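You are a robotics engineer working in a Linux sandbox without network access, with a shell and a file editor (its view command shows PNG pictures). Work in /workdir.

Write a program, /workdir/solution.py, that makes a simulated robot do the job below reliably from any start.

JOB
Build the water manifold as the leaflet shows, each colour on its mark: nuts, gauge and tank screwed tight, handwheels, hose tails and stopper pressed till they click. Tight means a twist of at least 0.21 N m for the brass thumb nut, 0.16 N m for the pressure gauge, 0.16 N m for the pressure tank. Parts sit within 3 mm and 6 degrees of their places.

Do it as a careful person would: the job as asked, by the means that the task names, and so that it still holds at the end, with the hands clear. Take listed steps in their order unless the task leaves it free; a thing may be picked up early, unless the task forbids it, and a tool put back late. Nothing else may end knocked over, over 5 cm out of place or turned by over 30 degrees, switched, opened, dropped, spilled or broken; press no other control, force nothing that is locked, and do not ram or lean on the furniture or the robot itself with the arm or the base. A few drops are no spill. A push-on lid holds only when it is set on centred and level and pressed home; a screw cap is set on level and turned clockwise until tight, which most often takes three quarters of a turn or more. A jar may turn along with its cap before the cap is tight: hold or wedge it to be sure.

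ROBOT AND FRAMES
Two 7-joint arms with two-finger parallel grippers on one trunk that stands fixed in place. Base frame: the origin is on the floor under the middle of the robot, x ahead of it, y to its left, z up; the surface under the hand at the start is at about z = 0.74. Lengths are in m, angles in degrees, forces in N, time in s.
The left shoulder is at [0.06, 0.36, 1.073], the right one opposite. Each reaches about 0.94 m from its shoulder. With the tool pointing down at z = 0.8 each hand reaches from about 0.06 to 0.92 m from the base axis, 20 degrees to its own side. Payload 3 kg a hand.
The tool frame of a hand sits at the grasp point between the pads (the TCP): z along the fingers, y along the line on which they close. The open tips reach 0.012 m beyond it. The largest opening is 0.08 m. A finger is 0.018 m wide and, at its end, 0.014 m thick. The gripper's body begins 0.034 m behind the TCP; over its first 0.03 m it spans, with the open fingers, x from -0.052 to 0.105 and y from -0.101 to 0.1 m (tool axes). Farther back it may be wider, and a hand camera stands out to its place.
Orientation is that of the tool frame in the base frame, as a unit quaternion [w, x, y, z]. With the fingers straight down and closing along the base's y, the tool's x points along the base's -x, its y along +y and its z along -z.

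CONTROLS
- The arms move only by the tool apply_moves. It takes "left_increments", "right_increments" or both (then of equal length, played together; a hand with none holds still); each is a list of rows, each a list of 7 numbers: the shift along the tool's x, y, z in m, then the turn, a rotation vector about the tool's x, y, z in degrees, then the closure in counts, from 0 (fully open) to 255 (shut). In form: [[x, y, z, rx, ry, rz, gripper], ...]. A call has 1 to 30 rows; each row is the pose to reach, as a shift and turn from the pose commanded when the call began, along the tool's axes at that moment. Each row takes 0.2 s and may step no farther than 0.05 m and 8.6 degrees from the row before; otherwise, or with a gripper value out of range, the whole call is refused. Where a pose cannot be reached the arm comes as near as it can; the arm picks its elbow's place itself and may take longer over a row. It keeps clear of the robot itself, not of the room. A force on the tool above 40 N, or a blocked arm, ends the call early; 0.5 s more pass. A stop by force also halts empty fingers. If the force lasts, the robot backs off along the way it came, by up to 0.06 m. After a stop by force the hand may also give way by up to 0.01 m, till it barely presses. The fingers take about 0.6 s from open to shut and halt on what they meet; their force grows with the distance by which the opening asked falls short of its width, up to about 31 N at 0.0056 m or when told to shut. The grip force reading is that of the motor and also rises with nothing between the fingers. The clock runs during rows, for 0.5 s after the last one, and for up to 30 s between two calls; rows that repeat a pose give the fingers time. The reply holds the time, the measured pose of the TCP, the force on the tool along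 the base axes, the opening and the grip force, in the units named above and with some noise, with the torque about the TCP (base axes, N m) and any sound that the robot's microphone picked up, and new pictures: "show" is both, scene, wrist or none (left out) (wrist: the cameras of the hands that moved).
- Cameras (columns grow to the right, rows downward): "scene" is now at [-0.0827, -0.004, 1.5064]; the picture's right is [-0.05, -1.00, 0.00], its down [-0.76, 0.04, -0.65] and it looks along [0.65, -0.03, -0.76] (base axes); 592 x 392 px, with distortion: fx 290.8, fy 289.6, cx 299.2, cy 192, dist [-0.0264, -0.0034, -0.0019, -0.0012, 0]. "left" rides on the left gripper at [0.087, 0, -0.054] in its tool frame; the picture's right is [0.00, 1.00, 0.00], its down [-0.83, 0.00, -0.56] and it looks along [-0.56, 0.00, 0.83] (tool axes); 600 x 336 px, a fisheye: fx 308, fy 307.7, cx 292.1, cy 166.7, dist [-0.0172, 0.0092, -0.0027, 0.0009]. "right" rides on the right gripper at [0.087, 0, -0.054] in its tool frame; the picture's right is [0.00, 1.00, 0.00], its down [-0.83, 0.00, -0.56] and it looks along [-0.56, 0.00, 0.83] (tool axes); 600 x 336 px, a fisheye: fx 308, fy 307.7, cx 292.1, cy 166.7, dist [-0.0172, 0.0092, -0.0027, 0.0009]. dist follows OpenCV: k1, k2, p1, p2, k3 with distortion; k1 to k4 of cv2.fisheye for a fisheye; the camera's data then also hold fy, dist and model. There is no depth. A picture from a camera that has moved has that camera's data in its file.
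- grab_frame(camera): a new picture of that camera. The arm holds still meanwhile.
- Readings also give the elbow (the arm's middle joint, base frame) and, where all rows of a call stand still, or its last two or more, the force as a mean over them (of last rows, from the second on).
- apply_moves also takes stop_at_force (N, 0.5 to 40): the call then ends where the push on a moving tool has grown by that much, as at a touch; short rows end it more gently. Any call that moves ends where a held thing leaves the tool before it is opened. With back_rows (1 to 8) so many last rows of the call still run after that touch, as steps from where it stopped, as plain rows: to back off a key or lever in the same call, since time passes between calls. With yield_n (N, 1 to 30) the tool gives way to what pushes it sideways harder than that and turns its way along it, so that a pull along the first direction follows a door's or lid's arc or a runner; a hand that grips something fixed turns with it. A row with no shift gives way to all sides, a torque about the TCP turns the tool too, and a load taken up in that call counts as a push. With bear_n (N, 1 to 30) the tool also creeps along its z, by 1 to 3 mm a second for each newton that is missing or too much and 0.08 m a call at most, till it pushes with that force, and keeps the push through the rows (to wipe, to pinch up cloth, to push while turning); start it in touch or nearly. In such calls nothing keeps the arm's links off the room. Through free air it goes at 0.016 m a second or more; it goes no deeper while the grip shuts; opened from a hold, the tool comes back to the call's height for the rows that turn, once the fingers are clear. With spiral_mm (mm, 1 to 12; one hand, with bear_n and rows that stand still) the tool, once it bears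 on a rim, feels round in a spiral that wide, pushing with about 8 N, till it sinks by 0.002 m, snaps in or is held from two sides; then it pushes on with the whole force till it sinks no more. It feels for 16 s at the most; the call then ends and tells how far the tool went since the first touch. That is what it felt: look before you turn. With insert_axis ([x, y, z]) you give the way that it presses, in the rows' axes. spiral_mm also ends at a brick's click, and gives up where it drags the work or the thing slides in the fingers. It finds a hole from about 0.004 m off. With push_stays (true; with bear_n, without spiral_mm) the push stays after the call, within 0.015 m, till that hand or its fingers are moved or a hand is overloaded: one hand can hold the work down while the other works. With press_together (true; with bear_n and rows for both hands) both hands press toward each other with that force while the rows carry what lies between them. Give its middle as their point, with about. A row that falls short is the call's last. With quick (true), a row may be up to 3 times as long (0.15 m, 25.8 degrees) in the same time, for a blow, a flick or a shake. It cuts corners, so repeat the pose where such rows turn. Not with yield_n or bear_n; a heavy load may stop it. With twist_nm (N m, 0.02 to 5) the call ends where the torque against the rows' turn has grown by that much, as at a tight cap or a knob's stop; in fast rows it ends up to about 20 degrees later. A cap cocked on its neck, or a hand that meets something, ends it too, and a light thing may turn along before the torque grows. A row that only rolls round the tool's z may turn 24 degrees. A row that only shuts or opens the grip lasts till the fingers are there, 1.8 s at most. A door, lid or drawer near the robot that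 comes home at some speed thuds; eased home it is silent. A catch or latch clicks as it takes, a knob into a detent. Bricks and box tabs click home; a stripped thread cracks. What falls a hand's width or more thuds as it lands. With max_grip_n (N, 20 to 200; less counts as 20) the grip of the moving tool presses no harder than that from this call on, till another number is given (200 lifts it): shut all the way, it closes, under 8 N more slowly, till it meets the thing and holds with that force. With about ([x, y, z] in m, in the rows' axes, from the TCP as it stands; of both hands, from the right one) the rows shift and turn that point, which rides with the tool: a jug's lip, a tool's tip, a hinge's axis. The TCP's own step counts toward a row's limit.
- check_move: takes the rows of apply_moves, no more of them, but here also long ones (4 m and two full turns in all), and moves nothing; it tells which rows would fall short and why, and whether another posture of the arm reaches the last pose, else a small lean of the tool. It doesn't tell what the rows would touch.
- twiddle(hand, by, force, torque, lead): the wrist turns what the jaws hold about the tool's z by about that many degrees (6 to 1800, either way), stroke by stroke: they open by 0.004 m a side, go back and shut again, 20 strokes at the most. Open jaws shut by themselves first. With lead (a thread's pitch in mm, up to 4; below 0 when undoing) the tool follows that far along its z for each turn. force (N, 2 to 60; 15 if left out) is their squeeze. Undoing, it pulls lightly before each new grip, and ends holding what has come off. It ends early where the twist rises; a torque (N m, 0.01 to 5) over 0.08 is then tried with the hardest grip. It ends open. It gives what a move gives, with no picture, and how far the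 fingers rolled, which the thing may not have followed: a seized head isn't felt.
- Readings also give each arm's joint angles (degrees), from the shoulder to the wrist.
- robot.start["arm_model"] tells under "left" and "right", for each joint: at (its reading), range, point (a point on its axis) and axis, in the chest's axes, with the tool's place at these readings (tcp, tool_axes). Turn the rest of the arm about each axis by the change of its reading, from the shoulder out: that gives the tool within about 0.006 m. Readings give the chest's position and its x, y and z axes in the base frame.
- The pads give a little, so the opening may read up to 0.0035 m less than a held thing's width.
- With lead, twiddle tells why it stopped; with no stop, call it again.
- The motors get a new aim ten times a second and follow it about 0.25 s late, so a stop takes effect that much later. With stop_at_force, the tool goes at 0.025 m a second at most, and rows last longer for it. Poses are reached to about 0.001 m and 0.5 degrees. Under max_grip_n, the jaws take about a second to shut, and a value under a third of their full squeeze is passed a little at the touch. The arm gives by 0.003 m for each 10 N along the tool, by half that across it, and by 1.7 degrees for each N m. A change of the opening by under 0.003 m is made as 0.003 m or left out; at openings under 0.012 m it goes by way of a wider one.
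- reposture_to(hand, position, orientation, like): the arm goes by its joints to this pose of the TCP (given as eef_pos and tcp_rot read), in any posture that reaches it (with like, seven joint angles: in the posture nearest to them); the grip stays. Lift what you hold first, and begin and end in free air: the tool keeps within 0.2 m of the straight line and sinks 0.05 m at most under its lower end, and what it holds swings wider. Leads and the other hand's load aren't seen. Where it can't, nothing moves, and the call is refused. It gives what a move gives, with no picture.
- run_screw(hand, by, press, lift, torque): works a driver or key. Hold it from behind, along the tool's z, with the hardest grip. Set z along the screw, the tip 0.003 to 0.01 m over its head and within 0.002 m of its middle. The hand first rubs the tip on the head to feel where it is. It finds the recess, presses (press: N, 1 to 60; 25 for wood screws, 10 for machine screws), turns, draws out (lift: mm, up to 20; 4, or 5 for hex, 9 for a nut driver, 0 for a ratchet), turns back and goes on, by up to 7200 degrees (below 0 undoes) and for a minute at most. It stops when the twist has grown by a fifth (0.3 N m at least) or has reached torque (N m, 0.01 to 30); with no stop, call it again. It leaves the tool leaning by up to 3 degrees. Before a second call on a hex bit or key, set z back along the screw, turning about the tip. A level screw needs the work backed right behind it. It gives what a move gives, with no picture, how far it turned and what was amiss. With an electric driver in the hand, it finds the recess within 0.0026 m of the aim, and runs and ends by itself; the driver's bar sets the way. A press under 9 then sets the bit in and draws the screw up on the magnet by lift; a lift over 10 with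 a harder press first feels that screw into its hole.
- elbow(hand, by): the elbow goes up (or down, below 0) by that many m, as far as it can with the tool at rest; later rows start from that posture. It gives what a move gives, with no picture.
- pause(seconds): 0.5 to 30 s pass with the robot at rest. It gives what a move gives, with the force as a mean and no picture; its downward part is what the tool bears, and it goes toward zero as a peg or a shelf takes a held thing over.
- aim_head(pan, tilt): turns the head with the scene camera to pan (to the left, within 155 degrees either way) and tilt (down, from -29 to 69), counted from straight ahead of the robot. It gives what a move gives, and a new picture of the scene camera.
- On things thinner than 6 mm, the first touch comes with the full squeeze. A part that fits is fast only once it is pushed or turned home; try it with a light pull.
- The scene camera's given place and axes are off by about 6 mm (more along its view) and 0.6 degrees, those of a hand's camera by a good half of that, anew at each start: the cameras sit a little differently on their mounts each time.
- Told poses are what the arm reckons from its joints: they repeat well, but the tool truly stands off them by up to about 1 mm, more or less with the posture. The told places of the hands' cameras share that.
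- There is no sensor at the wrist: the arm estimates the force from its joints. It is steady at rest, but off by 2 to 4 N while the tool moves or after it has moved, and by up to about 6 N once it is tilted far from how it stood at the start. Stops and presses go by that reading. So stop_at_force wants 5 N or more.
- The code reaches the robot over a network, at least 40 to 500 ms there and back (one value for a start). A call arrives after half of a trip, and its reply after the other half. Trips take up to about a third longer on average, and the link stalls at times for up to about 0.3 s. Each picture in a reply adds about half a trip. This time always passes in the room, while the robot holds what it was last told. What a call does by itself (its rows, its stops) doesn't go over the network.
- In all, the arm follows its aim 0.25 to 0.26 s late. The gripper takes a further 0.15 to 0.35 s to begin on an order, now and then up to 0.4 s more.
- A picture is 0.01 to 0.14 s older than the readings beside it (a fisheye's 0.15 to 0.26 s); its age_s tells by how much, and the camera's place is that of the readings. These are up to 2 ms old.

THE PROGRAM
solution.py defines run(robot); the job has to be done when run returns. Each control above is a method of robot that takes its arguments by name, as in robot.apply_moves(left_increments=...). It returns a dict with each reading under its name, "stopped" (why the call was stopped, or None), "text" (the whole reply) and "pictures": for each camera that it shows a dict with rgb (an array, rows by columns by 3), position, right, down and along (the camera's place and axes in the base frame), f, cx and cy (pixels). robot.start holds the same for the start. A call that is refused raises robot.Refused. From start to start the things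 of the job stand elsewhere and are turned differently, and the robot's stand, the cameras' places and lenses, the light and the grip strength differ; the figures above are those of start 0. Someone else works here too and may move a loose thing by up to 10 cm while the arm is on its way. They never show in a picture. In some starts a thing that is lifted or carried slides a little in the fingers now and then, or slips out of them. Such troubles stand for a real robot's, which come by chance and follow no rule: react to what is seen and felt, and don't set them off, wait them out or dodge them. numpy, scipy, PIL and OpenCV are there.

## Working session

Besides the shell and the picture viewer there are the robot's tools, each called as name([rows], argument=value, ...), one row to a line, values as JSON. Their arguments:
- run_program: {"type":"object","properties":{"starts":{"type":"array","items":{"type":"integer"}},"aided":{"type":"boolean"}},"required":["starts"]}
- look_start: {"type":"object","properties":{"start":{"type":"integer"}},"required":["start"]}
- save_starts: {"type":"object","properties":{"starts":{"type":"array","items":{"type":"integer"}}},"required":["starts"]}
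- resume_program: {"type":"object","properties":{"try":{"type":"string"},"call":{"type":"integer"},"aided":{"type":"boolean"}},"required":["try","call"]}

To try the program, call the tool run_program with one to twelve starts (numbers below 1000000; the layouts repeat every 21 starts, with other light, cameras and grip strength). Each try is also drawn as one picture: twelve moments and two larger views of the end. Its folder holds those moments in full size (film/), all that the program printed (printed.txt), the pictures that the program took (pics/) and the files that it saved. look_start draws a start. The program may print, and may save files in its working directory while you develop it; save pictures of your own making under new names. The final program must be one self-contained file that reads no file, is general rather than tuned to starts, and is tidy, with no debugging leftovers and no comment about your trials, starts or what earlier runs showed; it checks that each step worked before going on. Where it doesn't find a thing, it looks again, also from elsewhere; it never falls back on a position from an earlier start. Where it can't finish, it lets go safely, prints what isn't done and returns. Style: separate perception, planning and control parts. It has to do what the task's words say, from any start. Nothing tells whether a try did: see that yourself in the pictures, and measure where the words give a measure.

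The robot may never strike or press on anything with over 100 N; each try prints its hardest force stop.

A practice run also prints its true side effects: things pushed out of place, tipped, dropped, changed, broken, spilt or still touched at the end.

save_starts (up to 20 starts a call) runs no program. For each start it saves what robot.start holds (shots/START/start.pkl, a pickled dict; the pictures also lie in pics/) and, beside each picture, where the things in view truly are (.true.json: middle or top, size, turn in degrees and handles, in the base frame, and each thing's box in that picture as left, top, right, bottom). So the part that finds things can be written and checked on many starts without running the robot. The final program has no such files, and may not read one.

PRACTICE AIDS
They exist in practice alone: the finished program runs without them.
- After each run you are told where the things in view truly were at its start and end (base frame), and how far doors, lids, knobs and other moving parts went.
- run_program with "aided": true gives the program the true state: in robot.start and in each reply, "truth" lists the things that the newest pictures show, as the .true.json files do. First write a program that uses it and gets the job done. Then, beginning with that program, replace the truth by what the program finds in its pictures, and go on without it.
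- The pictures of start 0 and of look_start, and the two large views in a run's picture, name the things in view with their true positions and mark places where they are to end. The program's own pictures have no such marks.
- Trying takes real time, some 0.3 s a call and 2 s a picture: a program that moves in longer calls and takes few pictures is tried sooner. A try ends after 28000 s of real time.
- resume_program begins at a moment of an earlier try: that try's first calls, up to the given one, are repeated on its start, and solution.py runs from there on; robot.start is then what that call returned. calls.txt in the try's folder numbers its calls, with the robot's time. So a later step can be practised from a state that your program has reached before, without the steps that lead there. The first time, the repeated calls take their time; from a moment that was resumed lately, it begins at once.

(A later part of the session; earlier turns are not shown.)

```bash
cd /workdir; ls runs; ls runs/012_start9; cat runs/012_start9/log.txt; cat dev/e3.py
```

```text
002_start1
003_start0
004_start0
005_start0
005_start13
005_start2
006_start0
006_start1
006_start10
006_start13
006_start15
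006_start16
006_start3
006_start4
006_start5
006_start6
006_start7
006_start9
007_start10
007_start13
007_start15
008_start0
009_start0
010_start0
010_start6
011_start0
011_start6
012_start9
calls.log
calls.txt
film
film.png
log.txt
pics
printed.txt
solution.py
   1     0 to left [0.44 0.42 1.1 ] -20 ok model [ True] [ -9. -30.   0. 144.  -0.  66. -29.]
   2     3       at [0.44 0.42 1.1 ] q [4.6, -31.1, -12.2, 144.2, -6.7, 66.2, -23.3] elbow [-0.0329, 0.385, 1.385] 
   3     3 to right [ 0.44 -0.42  1.1 ] 20 ok model [ True] [ -9. -30.   0. 144.  -0.  66. -29.]
   4     6       at [ 0.44 -0.42  1.1 ] q [0.5, -30.8, -8.5, 144.4, -4.6, 65.8, -25.3] elbow [-0.031, -0.3728, 1.3859] 
   5     6 to left [0.36 0.36 0.83] 0 ok model [False] [  0.  -6.   0. 174.  -0.  12.   0.]
   6     9       at [0.36 0.36 0.83] q [4.4, -5.9, -5.4, 173.8, -3.1, 11.9, 2.0] elbow [0.11, 0.3641, 1.3961] 
   7     9 to left [0.33 0.36 0.83] 0 ok model [False] [  0. -10.   0. 179.  -0.  11.   0.]
   8    13       at [0.33 0.36 0.83] q [-56.1, -19.3, 76.0, 173.8, 60.9, 21.4, -40.0] elbow [0.079, 0.2451, 1.378] 
   9    13    check: left hand would fall short: row 2 (row 2: joint 4 at its end (1 is at the shoulder); short by 0.014 m and 0.0 degrees; another posture of the arm reaches the last pose)
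   9    13 to left [0.3  0.36 0.83] 0 NO model [False] [  0. -14.   0. 184.  -0.  10.   0.]
  10    13 to left [0.3  0.36 0.76] 0 ok model [False] [  0.  14.   0. 179.   0. -13.  -0.]
  11    16       at [0.3  0.36 0.76] q [-106.0, -23.8, 133.1, 167.0, 101.5, 17.8, -72.6] elbow [0.1669, 0.2039, 1.3388] 
  12    16 to left [0.27 0.36 0.76] 0 ok model [False] [  0.  15.   0. 183.   0. -18.  -0.]
  13    18       at [0.27 0.36 0.76] q [-103.4, -22.7, 133.8, 169.9, 109.8, 17.0, -77.8] elbow [0.158, 0.204, 1.3419] 
  14    18    check: left hand would fall short: row 1, 2, 3, 4, 5 (row 1: joint 4 at its end (1 is at the shoulder); short by 0.01 m and 2.0 degrees; another posture of the arm reaches the last pose)
  14    18 to left [0.27 0.36 0.83] -60 NO model [False] [  0. -20.   0. 189.  -0.  11. -60.]
  15    18    check: left hand would fall short: row 1, 2 (row 1: the arm would meet the robot's body; short by 0.023 m and 0.0 degrees; no clear posture reaches the last pose from here; it does with the tool turned by [-11.0, 11.0, 0.0] degrees about the base axes)
  15    18 to left [0.24 0.36 0.8 ] 0 NO model [False] [  0.  -7.   0. 192.   0.  -5.  -0.]
  16    18 to left [0.36 0.3  0.85] 0 ok model [False] [ 11. -10.   0. 173.  -0.  17.  11.]
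  17    22       at [0.36 0.3  0.85] q [-50.6, -27.8, 78.5, 168.3, 59.9, 32.1, -29.1] elbow [0.038, 0.2059, 1.36] 
  18    22 to left [0.27 0.25 0.77] 0 ok model [False] [ 28.  10.   0. 180.   0. -10.  28.]
  19    25       at [0.27 0.25 0.77] q [-67.5, -25.1, 123.8, 169.0, 98.5, 21.0, -40.0] elbow [0.056, 0.1722, 1.3402] 
  20    25 to left [0.26 0.15 0.77] 0 ok model [False] [ 46.  12.   0. 172.   0.  -4.  46.]
  21    27       at [0.26 0.15 0.77] q [-60.2, -24.6, 128.5, 162.7, 86.4, 19.2, -15.2] elbow [0.027, 0.1732, 1.3391] 
  22    27 to left [0.26 0.   0.77] 0 ok model [ True] [ 61.  19.   0. 152.  -0.   9.  61.]
  23    30       at [0.26 0.   0.77] q [-56.4, -34.8, 129.9, 145.4, 68.9, 27.6, 12.7] elbow [-0.0109, 0.1391, 1.3019] 
  24    30 to left [0.4  0.2  0.95] 0 ok model [ True] [ 25. -18.   0. 159.  -0.  40.  25.]
  25    33       at [0.4  0.2  0.95] q [-30.4, -32.8, 59.5, 156.3, 38.5, 48.7, -3.2] elbow [-0.021, 0.2301, 1.3611] 
  26    33 to left [0.44 0.42 1.1 ] -20 ok model [ True] [ -9. -30.   0. 144.  -0.  66. -29.]
  27    36       at [0.44 0.42 1.1 ] q [-40.3, -34.5, 27.4, 143.8, 16.5, 68.3, -43.4] elbow [-0.006, 0.254, 1.3751] 
  28    36 to right [ 0.36 -0.36  0.83] 0 ok model [False] [ -0.  -6.   0. 174.   0.  12.  -0.]
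  29    39       at [ 0.36 -0.36  0.83] q [0.8, -6.0, -0.8, 173.7, -0.3, 12.3, 0.5] elbow [0.109, -0.3597, 1.3959] 
  30    39 to right [ 0.33 -0.36  0.83] 0 ok model [False] [ -0. -10.   0. 179.   0.  11.  -0.]
  31    43       at [ 0.33 -0.36  0.83] q [-56.5, -19.9, 76.4, 173.8, 61.7, 22.2, -40.6] elbow [0.078, -0.241, 1.3772] 
  32    43    check: right hand would fall short: row 2 (row 2: joint 4 at its end (1 is at the shoulder); short by 0.013 m and 0.0 degrees; another posture of the arm reaches the last pose)
  32    43 to right [ 0.3  -0.36  0.83] 0 NO model [False] [ -0. -14.   0. 184.   0.  10.  -0.]
  33    43 to right [ 0.3  -0.36  0.76] 0 ok model [False] [ -0.  14.   0. 179.  -0. -13.  -0.]
  34    46       at [ 0.3  -0.36  0.76] q [-108.4, -23.2, 135.0, 166.6, 102.1, 16.6, -73.5] elbow [0.1721, -0.209, 1.3402] 
  35    46 to right [ 0.27 -0.36  0.76] 0 ok model [False] [ -0.  15.   0. 183.  -0. -18.  -0.]
  36    48       at [ 0.27 -0.36  0.76] q [-104.4, -22.1, 134.6, 170.0, 109.2, 16.4, -77.9] elbow [0.1599, -0.207, 1.344] 
  37    48    check: right hand would fall short: row 1, 2, 3, 4, 5 (row 1: joint 4 at its end (1 is at the shoulder); short by 0.01 m and 2.0 degrees; another posture of the arm reaches the last pose)
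  37    48 to right [ 0.27 -0.36  0.83] 60 NO model [False] [ -0. -20.   0. 189.   0.  11. -60.]
  38    48    check: right hand would fall short: row 1, 2 (row 1: the arm would meet the robot's body; short by 0.021 m and 0.0 degrees; no clear posture reaches the last pose from here; it does with the tool turned by [-11.0, 11.0, 0.0] degrees about the base axes)
  38    48 to right [ 0.24 -0.36  0.8 ] 0 NO model [False] [ -0.  -7.   0. 192.  -0.  -5.  -0.]
  39    48 to right [ 0.36 -0.3   0.85] 0 ok model [False] [ 11. -10.   0. 173.   0.  17.  11.]
  40    52       at [ 0.36 -0.3   0.85] q [-51.3, -28.9, 79.4, 167.9, 59.9, 33.2, -29.0] elbow [0.036, -0.2011, 1.357] 
  41    52 to right [ 0.27 -0.25  0.77] 0 ok model [False] [ 28.  10.   0. 180.  -0. -10.  28.]
  42    55       at [ 0.27 -0.25  0.77] q [-67.3, -25.3, 124.0, 168.9, 101.0, 20.7, -41.6] elbow [0.0551, -0.1701, 1.3391] 
  43    55 to right [ 0.26 -0.15  0.77] 0 ok model [False] [ 46.  12.   0. 172.  -0.  -4.  46.]
  44    57       at [ 0.26 -0.15  0.77] q [-60.4, -24.6, 128.6, 162.7, 85.7, 19.2, -14.8] elbow [0.028, -0.1731, 1.339] 
  45    57 to right [0.26 0.   0.77] 0 ok model [ True] [ 61.  19.   0. 152.   0.   9.  61.]
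  46    60       at [0.26 0.   0.77] q [-57.1, -34.3, 130.5, 145.3, 68.4, 27.5, 12.9] elbow [-0.0077, -0.1389, 1.3041] 
  47    60 to right [ 0.4  -0.2   0.95] 0 ok model [ True] [ 25. -18.   0. 159.   0.  40.  25.]
  48    64       at [ 0.4  -0.2   0.95] q [-29.7, -31.9, 58.5, 156.4, 37.8, 48.2, -2.9] elbow [-0.0181, -0.2342, 1.3639] 
  49    64 to right [ 0.44 -0.42  1.1 ] 20 ok model [ True] [ -9. -30.   0. 144.  -0.  66. -29.]
  50    66       at [ 0.44 -0.42  1.1 ] q [-40.2, -34.9, 27.5, 143.9, 16.4, 68.4, -43.0] elbow [-0.008, -0.2531, 1.3739] 
  51    66 to left [0.42 0.44 1.3 ] 0 ok model [ True] [-13. -31.   0. 115.   0.  96. -13.]
  52    69       at [0.42 0.44 1.3 ] q [-47.5, -34.9, 22.8, 114.8, 13.0, 97.7, -26.5] elbow [0.0031, 0.251, 1.3759] 
  53    69 to right [0.38 0.   0.9 ] 30 ok model [ True] [ 48.   5.   0. 141.   0.  34.  18.]
  54    73       at [0.38 0.   0.9 ] q [-56.1, -19.6, 106.6, 139.4, 30.9, 39.1, -3.4] elbow [0.054, -0.209, 1.3631] 
  55    73 to right [0.33 0.25 0.85] 60 ok model [ True] [ 66.  37.   0. 100.   0.  44.   6.]
  56    78       at [0.33 0.25 0.85] q [-88.2, -40.8, 150.8, 98.9, 26.3, 46.8, -10.0] elbow [0.0919, -0.098, 1.2651] 
  57    78    check: right hand would fall short: row 1, 2, 3, 4 (row 1: the arm would meet the other arm; short by 0.029 m and 0.0 degrees; no clear posture reaches the last pose from here; it does with the tool turned by [8.0, 13.0, 0.0] degrees about the base axes)
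  57    78 to right [0.28 0.36 0.83] 60 NO model [ True] [73. 54.  0. 71.  0. 55. 13.]
  58    78    check: right hand would fall short: row 1, 2, 3, 4, 5, 6, 7 (row 1: the arm would meet the other arm; short by 0.016 m and 3.0 degrees; another posture of the arm reaches the last pose)
  58    78 to right [0.28 0.36 0.76] 137 NO model [ True] [ 73.  62.   0.  68.   0.  50. -64.]
  59    78    check: right hand would fall short: row 1, 2, 3, 4, 5, 6 (row 1: the arm would meet the other arm; short by 0.019 m and 3.0 degrees; another posture of the arm reaches the last pose)
  59    78 to right [0.28 0.36 0.76] 0 NO model [ True] [73. 62.  0. 68.  0. 50. 73.]
  60    78    check: right hand would fall short: row 1, 2, 3, 4, 5, 6 (row 1: the arm would meet the other arm; short by 0.011 m and 0.0 degrees; no clear posture reaches the last pose from here; it does with the tool turned by [29.0, 8.0, 0.0] degrees about the base axes)
  60    78 to right [0.3  0.42 0.77] 60 NO model [False] [73. 77.  0. 37.  0. 65. 13.]
  61    78 to right [0.38 0.   0.95] 0 ok model [ True] [ 48.  -1.   0. 139.   0.  41.  48.]
  62    84       at [ 0.38 -0.    0.95] q [-33.0, -6.6, 81.7, 139.2, 9.3, 42.2, 41.7] elbow [0.084, -0.2781, 1.3882] 
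  63    84 to right [ 0.44 -0.42  1.1 ] 20 ok model [ True] [ -9. -30.   0. 144.  -0.  66. -29.]
  64    88       at [ 0.44 -0.42  1.1 ] q [-26.1, -31.6, 15.5, 144.3, 8.6, 66.3, -36.4] elbow [-0.018, -0.297, 1.3841] 
  65    88 to left [0.44 0.42 1.1 ] -20 ok model [ True] [ -9. -30.   0. 144.  -0.  66. -29.]
  66    91       at [0.44 0.42 1.1 ] q [-40.7, -34.4, 27.7, 143.6, 16.5, 68.7, -43.5] elbow [-0.0049, 0.2541, 1.375] 
  67    91 to right [ 0.42 -0.44  1.3 ] 0 ok model [ True] [-13. -31.   0. 115.  -0.  96. -13.]
  68    94       at [ 0.42 -0.44  1.3 ] q [-32.3, -32.0, 13.1, 114.9, 7.1, 96.7, -20.2] elbow [-0.014, -0.2912, 1.384] 
  69    94 to left [0.38 0.   0.9 ] -30 ok model [ True] [ 48.   5.   0. 141.  -0.  34.  18.]
  70    98       at [0.38 0.   0.9 ] q [-57.0, -20.5, 107.5, 139.1, 31.6, 39.3, -4.1] elbow [0.053, 0.205, 1.3599] 
  71    98 to left [ 0.33 -0.25  0.85] -60 ok model [ True] [ 66.  37.   0. 100.   0.  44.   6.]
  72   102       at [ 0.33 -0.25  0.85] q [-78.7, -45.7, 139.1, 97.8, 37.2, 50.9, -15.3] elbow [0.0601, 0.0849, 1.249] 
  73   102    check: left hand would fall short: row 2, 3, 4 (row 2: the arm would meet the other arm; short by 0.029 m and 0.0 degrees; no clear posture reaches the last pose from here; it does with the tool turned by [-7.0, 13.0, 0.0] degrees about the base axes)
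  73   102 to left [ 0.28 -0.36  0.83] -60 NO model [ True] [73. 54.  0. 71.  0. 55. 13.]
  74   102    check: left hand would fall short: row 2, 3, 4, 5, 6, 7 (row 2: the arm would meet the other arm; short by 0.028 m and 5.0 degrees; another posture of the arm reaches the last pose)
  74   102 to left [ 0.28 -0.36  0.76] -137 NO model [ True] [ 73.  62.   0.  68.   0.  50. -64.]
  75   102    check: left hand would fall short: row 2, 3, 4, 5, 6 (row 2: the arm would meet the other arm; short by 0.027 m and 5.0 degrees; another posture of the arm reaches the last pose)
  75   102 to left [ 0.28 -0.36  0.76] 0 NO model [ True] [73. 62.  0. 68.  0. 50. 73.]
  76   102    check: left hand would fall short: row 2, 3, 4, 5, 6 (row 2: the arm would meet the other arm; short by 0.011 m and 0.0 degrees; no clear posture reaches the last pose from here; it does with the tool turned by [-26.0, -15.0, 0.0] degrees about the base axes)
  76   102 to left [ 0.3  -0.42  0.77] -60 NO model [False] [73. 88.  0. 18.  0. 73. 13.]
  77   102 to left [0.38 0.   0.95] 0 ok model [ True] [ 48.  -1.   0. 139.  -0.  41.  48.]
  78   108       at [0.38 0.   0.95] q [-39.0, -19.1, 87.6, 138.7, 28.1, 45.0, 28.2] elbow [0.0339, 0.2329, 1.373] 
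  79   108 to left [0.44 0.42 1.1 ] -20 ok model [ True] [ -9. -30.   0. 144.  -0.  66. -29.]
  80   112       at [0.44 0.42 1.1 ] q [-32.3, -32.4, 21.3, 143.3, 11.3, 67.5, -38.5] elbow [-0.012, 0.2791, 1.3811] 
  81   112 to right [ 0.44 -0.42  1.1 ] 20 ok model [ True] [ -9. -30.   0. 144.  -0.  66. -29.]
  82   115       at [ 0.44 -0.42  1.1 ] q [-25.5, -31.4, 14.7, 144.1, 8.2, 66.3, -36.0] elbow [-0.0179, -0.3, 1.384] 
  82   115 HANDOVER left thumb nut 180 1 ['L  (0.500 0.000 0.900) spin -90 tilt 90 open 39 cost 0', 'R  (0.500 -0.013 0.900) spin -0 tilt 90 open 43 cost 0']
  83   115 to left [0.5 0.  0.9] -90 ok model [ True] [  20.   28.    0.  131.  109.   83. -160.]
  84   122       at [0.5 0.  0.9] q [-1.3, 30.6, 22.2, 130.2, 103.2, 73.9, -162.3] elbow [0.2871, 0.334, 1.3058] 
  85   122 to right [ 0.5  -0.08  0.9 ] 0 ok model [ True] [ 10.  26.   0. 135.  99.  87. -71.]
  86   128       at [ 0.5  -0.08  0.9 ] q [-5.7, 27.4, 15.4, 134.5, 95.7, 81.0, -72.1] elbow [0.2769, -0.3599, 1.317] 
  88   133    check in True feel False [-0.6 -0.3  0.3]
  91   137 to left [0.44 0.42 1.1 ] -20 ok model [ True] [ -9. -30.   0. 144.  -0.  66. -29.]
  92   143       at [0.44 0.42 1.1 ] q [-30.9, -31.9, 19.3, 143.9, 11.1, 66.8, -38.9] elbow [-0.0131, 0.2851, 1.3819] 
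  93   143 to right [ 0.44 -0.42  1.1 ] 20 ok model [ True] [ -9. -30.   0. 144.  -0.  66. -29.]
  94   150       at [ 0.44 -0.42  1.1 ] q [-24.0, -31.1, 13.6, 143.9, 7.4, 66.7, -35.2] elbow [-0.0191, -0.3039, 1.385] 
  94   150 HANDOVER right thumb nut 180 1 ['R  (0.500 0.000 0.900) spin 90 tilt 90 open 39 cost 0', 'L  (0.500 0.013 0.900) spin -0 tilt 90 open 43 cost 0']
  95   150 to right [0.5 0.  0.9] 90 ok model [ True] [  20.   28.    0.  131.  109.   83. -160.]
  96   156       at [0.5 0.  0.9] q [7.5, 29.3, 13.2, 130.1, 105.8, 77.5, -162.0] elbow [0.2799, -0.312, 1.3091] 
  97   156 to left [0.5  0.08 0.9 ] 0 ok model [ True] [ 10.  26.   0. 135.  99.  87. -71.]
  98   162       at [0.5  0.08 0.9 ] q [-12.6, 28.7, 22.3, 134.2, 93.3, 77.8, -72.2] elbow [0.2799, 0.3769, 1.3139] 
 100   167    check in True feel False [-0.5  0.6 -0.6]
 103   171 to right [ 0.44 -0.42  1.1 ] 20 ok model [ True] [ -9. -30.   0. 144.  -0.  66. -29.]
 104   177       at [ 0.44 -0.42  1.1 ] q [-23.0, -30.8, 12.4, 144.0, 7.1, 66.2, -35.4] elbow [-0.018, -0.3072, 1.3859] 
 105   177 to left [0.44 0.42 1.1 ] -20 ok model [ True] [ -9. -30.   0. 144.  -0.  66. -29.]
 106   182       at [0.44 0.42 1.1 ] q [-29.7, -32.2, 18.6, 144.0, 10.4, 67.1, -37.8] elbow [-0.0158, 0.2861, 1.3821] 
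 106   182 HANDOVER right blue hose tail 110 1 ['R  (0.500 0.000 0.900) spin 90 tilt 55 open 22 cost 0', 'L  (0.500 0.032 0.922) spin 90 tilt 55 open 26 cost 0']
 107   182 to right [0.5 0.  0.9] 90 ok model [ True] [  31.   17.    0.  131.   94.   45. -139.]
 108   188       at [ 0.5 -0.   0.9] q [12.8, 17.3, 18.7, 130.9, 90.9, 40.2, -139.1] elbow [0.219, -0.2972, 1.3511] 
 109   188 to left [0.5  0.09 0.96] 90 ok model [ True] [ 20.   3.   0. 139.  80.  51.  47.]
 110   193       at [0.5  0.09 0.96] q [-18.7, 3.9, 38.9, 139.5, 79.0, 49.3, 47.7] elbow [0.1581, 0.3379, 1.3842] 
 112   198    check in True feel False [0.2  0.85 0.13]
 115   201 to right [ 0.44 -0.42  1.1 ] 20 ok model [ True] [ -9. -30.   0. 144.  -0.  66. -29.]
 116   207       at [ 0.44 -0.42  1.1 ] q [-25.9, -31.1, 15.3, 144.0, 8.5, 66.3, -36.3] elbow [-0.016, -0.2989, 1.3851] 
 117   207 to left [0.44 0.42 1.1 ] -20 ok model [ True] [ -9. -30.   0. 144.  -0.  66. -29.]
 118   212       at [0.44 0.42 1.1 ] q [-28.7, -32.1, 17.6, 144.4, 10.2, 66.3, -38.3] elbow [-0.0172, 0.2901, 1.3828] 
 118   212 HANDOVER right blue hose tail 110 -1 ['R  (0.500 0.000 0.900) spin -90 tilt 55 open 22 cost 0', 'L  (0.500 0.032 0.922) spin -90 tilt 55 open 26 cost 0']
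 119   212 to right [0.5 0.  0.9] -90 ok model [ True] [ 31.  17.   0. 131.  94.  45.  41.]
 120   217       at [ 0.5 -0.   0.9] q [-8.3, 21.1, 41.2, 131.2, 86.4, 33.2, 41.2] elbow [0.2381, -0.3309, 1.3449] 
 121   217 to left [0.5  0.09 0.96] -90 ok model [ True] [  20.    3.    0.  139.   80.   51. -133.]
 122   222       at [0.5  0.09 0.96] q [5.4, 3.3, 14.4, 139.1, 79.9, 50.9, -132.6] elbow [0.156, 0.3301, 1.3842] 
 124   227    check in True feel False [-0.4   0.65 -0.57]
 127   230 to right [ 0.44 -0.42  1.1 ] 20 ok model [ True] [ -9. -30.   0. 144.  -0.  66. -29.]
 128   236       at [ 0.44 -0.42  1.1 ] q [-26.2, -31.0, 15.1, 143.8, 9.0, 66.4, -37.3] elbow [-0.016, -0.2989, 1.3848] 
 129   236 to left [0.44 0.42 1.1 ] -20 ok model [ True] [ -9. -30.   0. 144.  -0.  66. -29.]
 130   241       at [0.44 0.42 1.1 ] q [-25.5, -31.3, 14.9, 143.9, 8.4, 66.8, -36.0] elbow [-0.0179, 0.2988, 1.384] 
 130   241 HANDOVER left blanking stopper 79 1 ['L  (0.500 0.000 0.900) spin -90 tilt 40 open 22 cost 10', 'R  (0.500 -0.019 0.923) spin 90 tilt 40 open 35 cost 10']
 131   241 to left [0.5 0.  0.9] -90 ok model [ True] [  36.   15.    0.  130.   76.   32. -120.]
 132   246       at [0.5 0.  0.9] q [7.2, 17.2, 29.7, 131.1, 67.8, 25.0, -116.7] elbow [0.215, 0.2991, 1.354] 
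 133   246 to right [ 0.5  -0.06  0.98] 90 ok model [ True] [  28.    1.    0.  137.   62.   39. -111.]
 134   250       at [ 0.5  -0.06  0.98] q [9.5, 0.8, 18.3, 137.1, 61.9, 39.7, -111.1] elbow [0.1369, -0.3211, 1.3879] 
 136   255    check in True feel False [ 0.7  -0.32 -0.15]
 139   258 to left [0.44 0.42 1.1 ] -20 ok model [ True] [ -9. -30.   0. 144.  -0.  66. -29.]
 140   263       at [0.44 0.42 1.1 ] q [-29.7, -31.7, 18.3, 143.9, 10.5, 66.7, -38.1] elbow [-0.0129, 0.2881, 1.383] 
 141   263 to right [ 0.44 -0.42  1.1 ] 20 ok model [ True] [ -9. -30.   0. 144.  -0.  66. -29.]
 142   268       at [ 0.44 -0.42  1.1 ] q [-23.5, -31.2, 13.1, 144.1, 7.5, 66.4, -35.2] elbow [-0.02, -0.3053, 1.3852] 
 142   268 HANDOVER left blanking stopper 79 -1 None
 142   268 HANDOVER left blanking stopper 130 1 ['L  (0.500 0.000 0.900) spin -90 tilt 65 open 22 cost 0', 'R  (0.500 -0.024 0.911) spin -0 tilt 65 open 35 cost 0']
 143   268 to left [0.5 0.  0.9] -90 ok model [ True] [  27.   19.    0.  131.  101.   55. -147.]
 144   274       at [0.5 0.  0.9] q [5.6, 20.0, 22.6, 131.3, 97.0, 48.8, -148.3] elbow [0.236, 0.311, 1.3441] 
 145   274 to right [ 0.5  -0.09  0.94] 0 ok model [ True] [ 16.   9.   0. 139.  89.  60. -54.]
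 146   279       at [ 0.5  -0.09  0.94] q [0.6, 9.2, 16.1, 139.0, 87.9, 58.3, -53.9] elbow [0.1888, -0.3362, 1.372] 
 148   284    check in True feel False [ 1.   -0.63  0.09]
 151   287 to left [0.44 0.42 1.1 ] -20 ok model [ True] [ -9. -30.   0. 144.  -0.  66. -29.]
 152   293       at [0.44 0.42 1.1 ] q [-30.8, -32.0, 19.3, 143.9, 11.1, 67.3, -38.6] elbow [-0.013, 0.2853, 1.382] 
 153   293 to right [ 0.44 -0.42  1.1 ] 20 ok model [ True] [ -9. -30.   0. 144.  -0.  66. -29.]
 154   298       at [ 0.44 -0.42  1.1 ] q [-21.4, -31.0, 11.0, 144.3, 6.2, 66.3, -34.4] elbow [-0.0211, -0.311, 1.3859] 
 154   298 HANDOVER right blue hose tail 70 1 ['R  (0.500 0.000 0.900) spin 90 tilt 35 open 22 cost 9', 'L  (0.500 0.024 0.934) spin -90 tilt 35 open 26 cost 9']
 155   298 to right [0.5 0.  0.9] 90 ok model [ True] [  37.   15.    0.  130.   68.   30. -113.]
 156   303       at [ 0.5 -0.   0.9] q [11.5, 16.2, 26.0, 131.3, 59.7, 24.5, -108.2] elbow [0.2091, -0.293, 1.3559] 
 157   303 to left [0.5  0.06 0.99] -90 ok model [ True] [  29.   -1.    0.  137.   53.   39. -103.]
 158   307       at [0.5  0.06 0.99] q [2.5, -1.1, 26.0, 136.8, 53.9, 39.0, -103.2] elbow [0.1262, 0.321, 1.39] 
 160   313    check in True feel False [-0.2  -0.49 -0.1 ]
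 163   316 to right [ 0.44 -0.42  1.1 ] 20 ok model [ True] [ -9. -30.   0. 144.  -0.  66. -29.]
 164   321       at [ 0.44 -0.42  1.1 ] q [-25.2, -31.1, 14.4, 143.9, 8.2, 66.9, -36.0] elbow [-0.0171, -0.3009, 1.385] 
 165   321 to left [0.44 0.42 1.1 ] -20 ok model [ True] [ -9. -30.   0. 144.  -0.  66. -29.]
 166   325       at [0.44 0.42 1.1 ] q [-57.8, -41.3, 41.5, 142.6, 27.2, 73.0, -52.7] elbow [0.0199, 0.1939, 1.351] 
 166   325 HANDOVER right blue hose tail 70 -1 None

def run(robot):
    job=Assembler(robot); L,R=job.hands
    def to(h,p,spin,pointing=-UP,move=True):
        goal=Pose(p,tool_axes(spin,pointing)) if not isinstance(p,Pose) else p
        poses=route(h,goal); ok=h.can_follow(poses)
        say('to',h.side,goal.p,round(spin_of(goal.R)),'ok' if ok else 'NO','model',h.chain.solve([goal])[1],np.degrees(h.chain.solve([goal])[0][0]).round())
        if ok and move:
            st=h.follow(poses); say('      at',h.tool.p,'q',h.read('joint angles'),'elbow',h.read('elbow'),st)
        return ok
    for h in (L,R): to(h,parking_pose(h),0)
    for h in (L,R):
        s=h.outward
        for p,spin in (((0.36,0.36*s,0.83),0),((0.33,0.36*s,0.83),0),((0.30,0.36*s,0.83),0),((0.30,0.36*s,0.76),0),((0.27,0.36*s,0.76),0),((0.27,0.36*s,0.83),-60*s),((0.24,0.36*s,0.80),0),((0.36,0.30*s,0.85),0),((0.27,0.25*s,0.77),0),((0.26,0.15*s,0.77),0),((0.26,0.0,0.77),0),((0.40,0.2*s,0.95),0)):
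            to(h,p,spin)
        to(h,parking_pose(h),0)
    for h,o in ((R,L),(L,R)):
        s=o.outward
        to(o,(0.42,0.44*s,1.3),0)
        for p,spin in (((0.38,0.0,0.9),30*s),((0.33,0.25*s,0.85),60*s),((0.28,0.36*s,0.83),60*s),((0.28,0.36*s,0.76),137*s),((0.28,0.36*s,0.76),0),((0.3,0.42*s,0.77),60*s),((0.38,0.0,0.95),0)):
            to(h,p,spin)
        to(h,parking_pose(h),0); to(o,parking_pose(o),0)
    S=Scene(flat_pose([0.62,-0.18,0.799],-89),flat_pose([0.6,-0.18,0.749],-89),flat_pose([0.84,-0.24,0.74],-82)@Pose(R=turn(AHEAD,62)),[]); P=Planner(S,job.hands)
    for g,kind,h,slant,flip in ((L,NUT,2,180,1),(R,NUT,2,180,1),(R,TAILS[BLUE],12,110,1),(R,TAILS[BLUE],12,110,-1),(L,STOPPER,11,79,1),(L,STOPPER,11,79,-1),(L,STOPPER,11,130,1),(R,TAILS[BLUE],12,70,1),(R,TAILS[BLUE],12,70,-1)):
        load=Load(kind,Pose([0,0,h*MM],axes_from(turn(LEFT,-slant)@-UP,flip*LEFT)).inverse(),0.0286 if kind is NUT else 0.0116)
        m=P.hand_over(g,load); say('HANDOVER',g.side,kind.name,slant,flip,m and [describe(a) for a in m])
        if m:
            g.opening=m[0].opening; m[1].hand.opening=m[1].opening
            if to(g,m[0].tool,0) and to(m[1].hand,m[1].tool.backed(HOVER),0):
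                t=m[1].hand; say('   check in',t.can_follow(line(t.tool,m[1].tool)),'feel',t.feel(m[1].tool,9,5*MM),(t.tool.p-m[1].tool.p)/MM); t.follow([t.tool]*2,show='both'); g.follow(line(g.tool,g.tool.backed(HOVER)))
            to(g,parking_pose(g),0); to(m[1].hand,parking_pose(m[1].hand),0)
```

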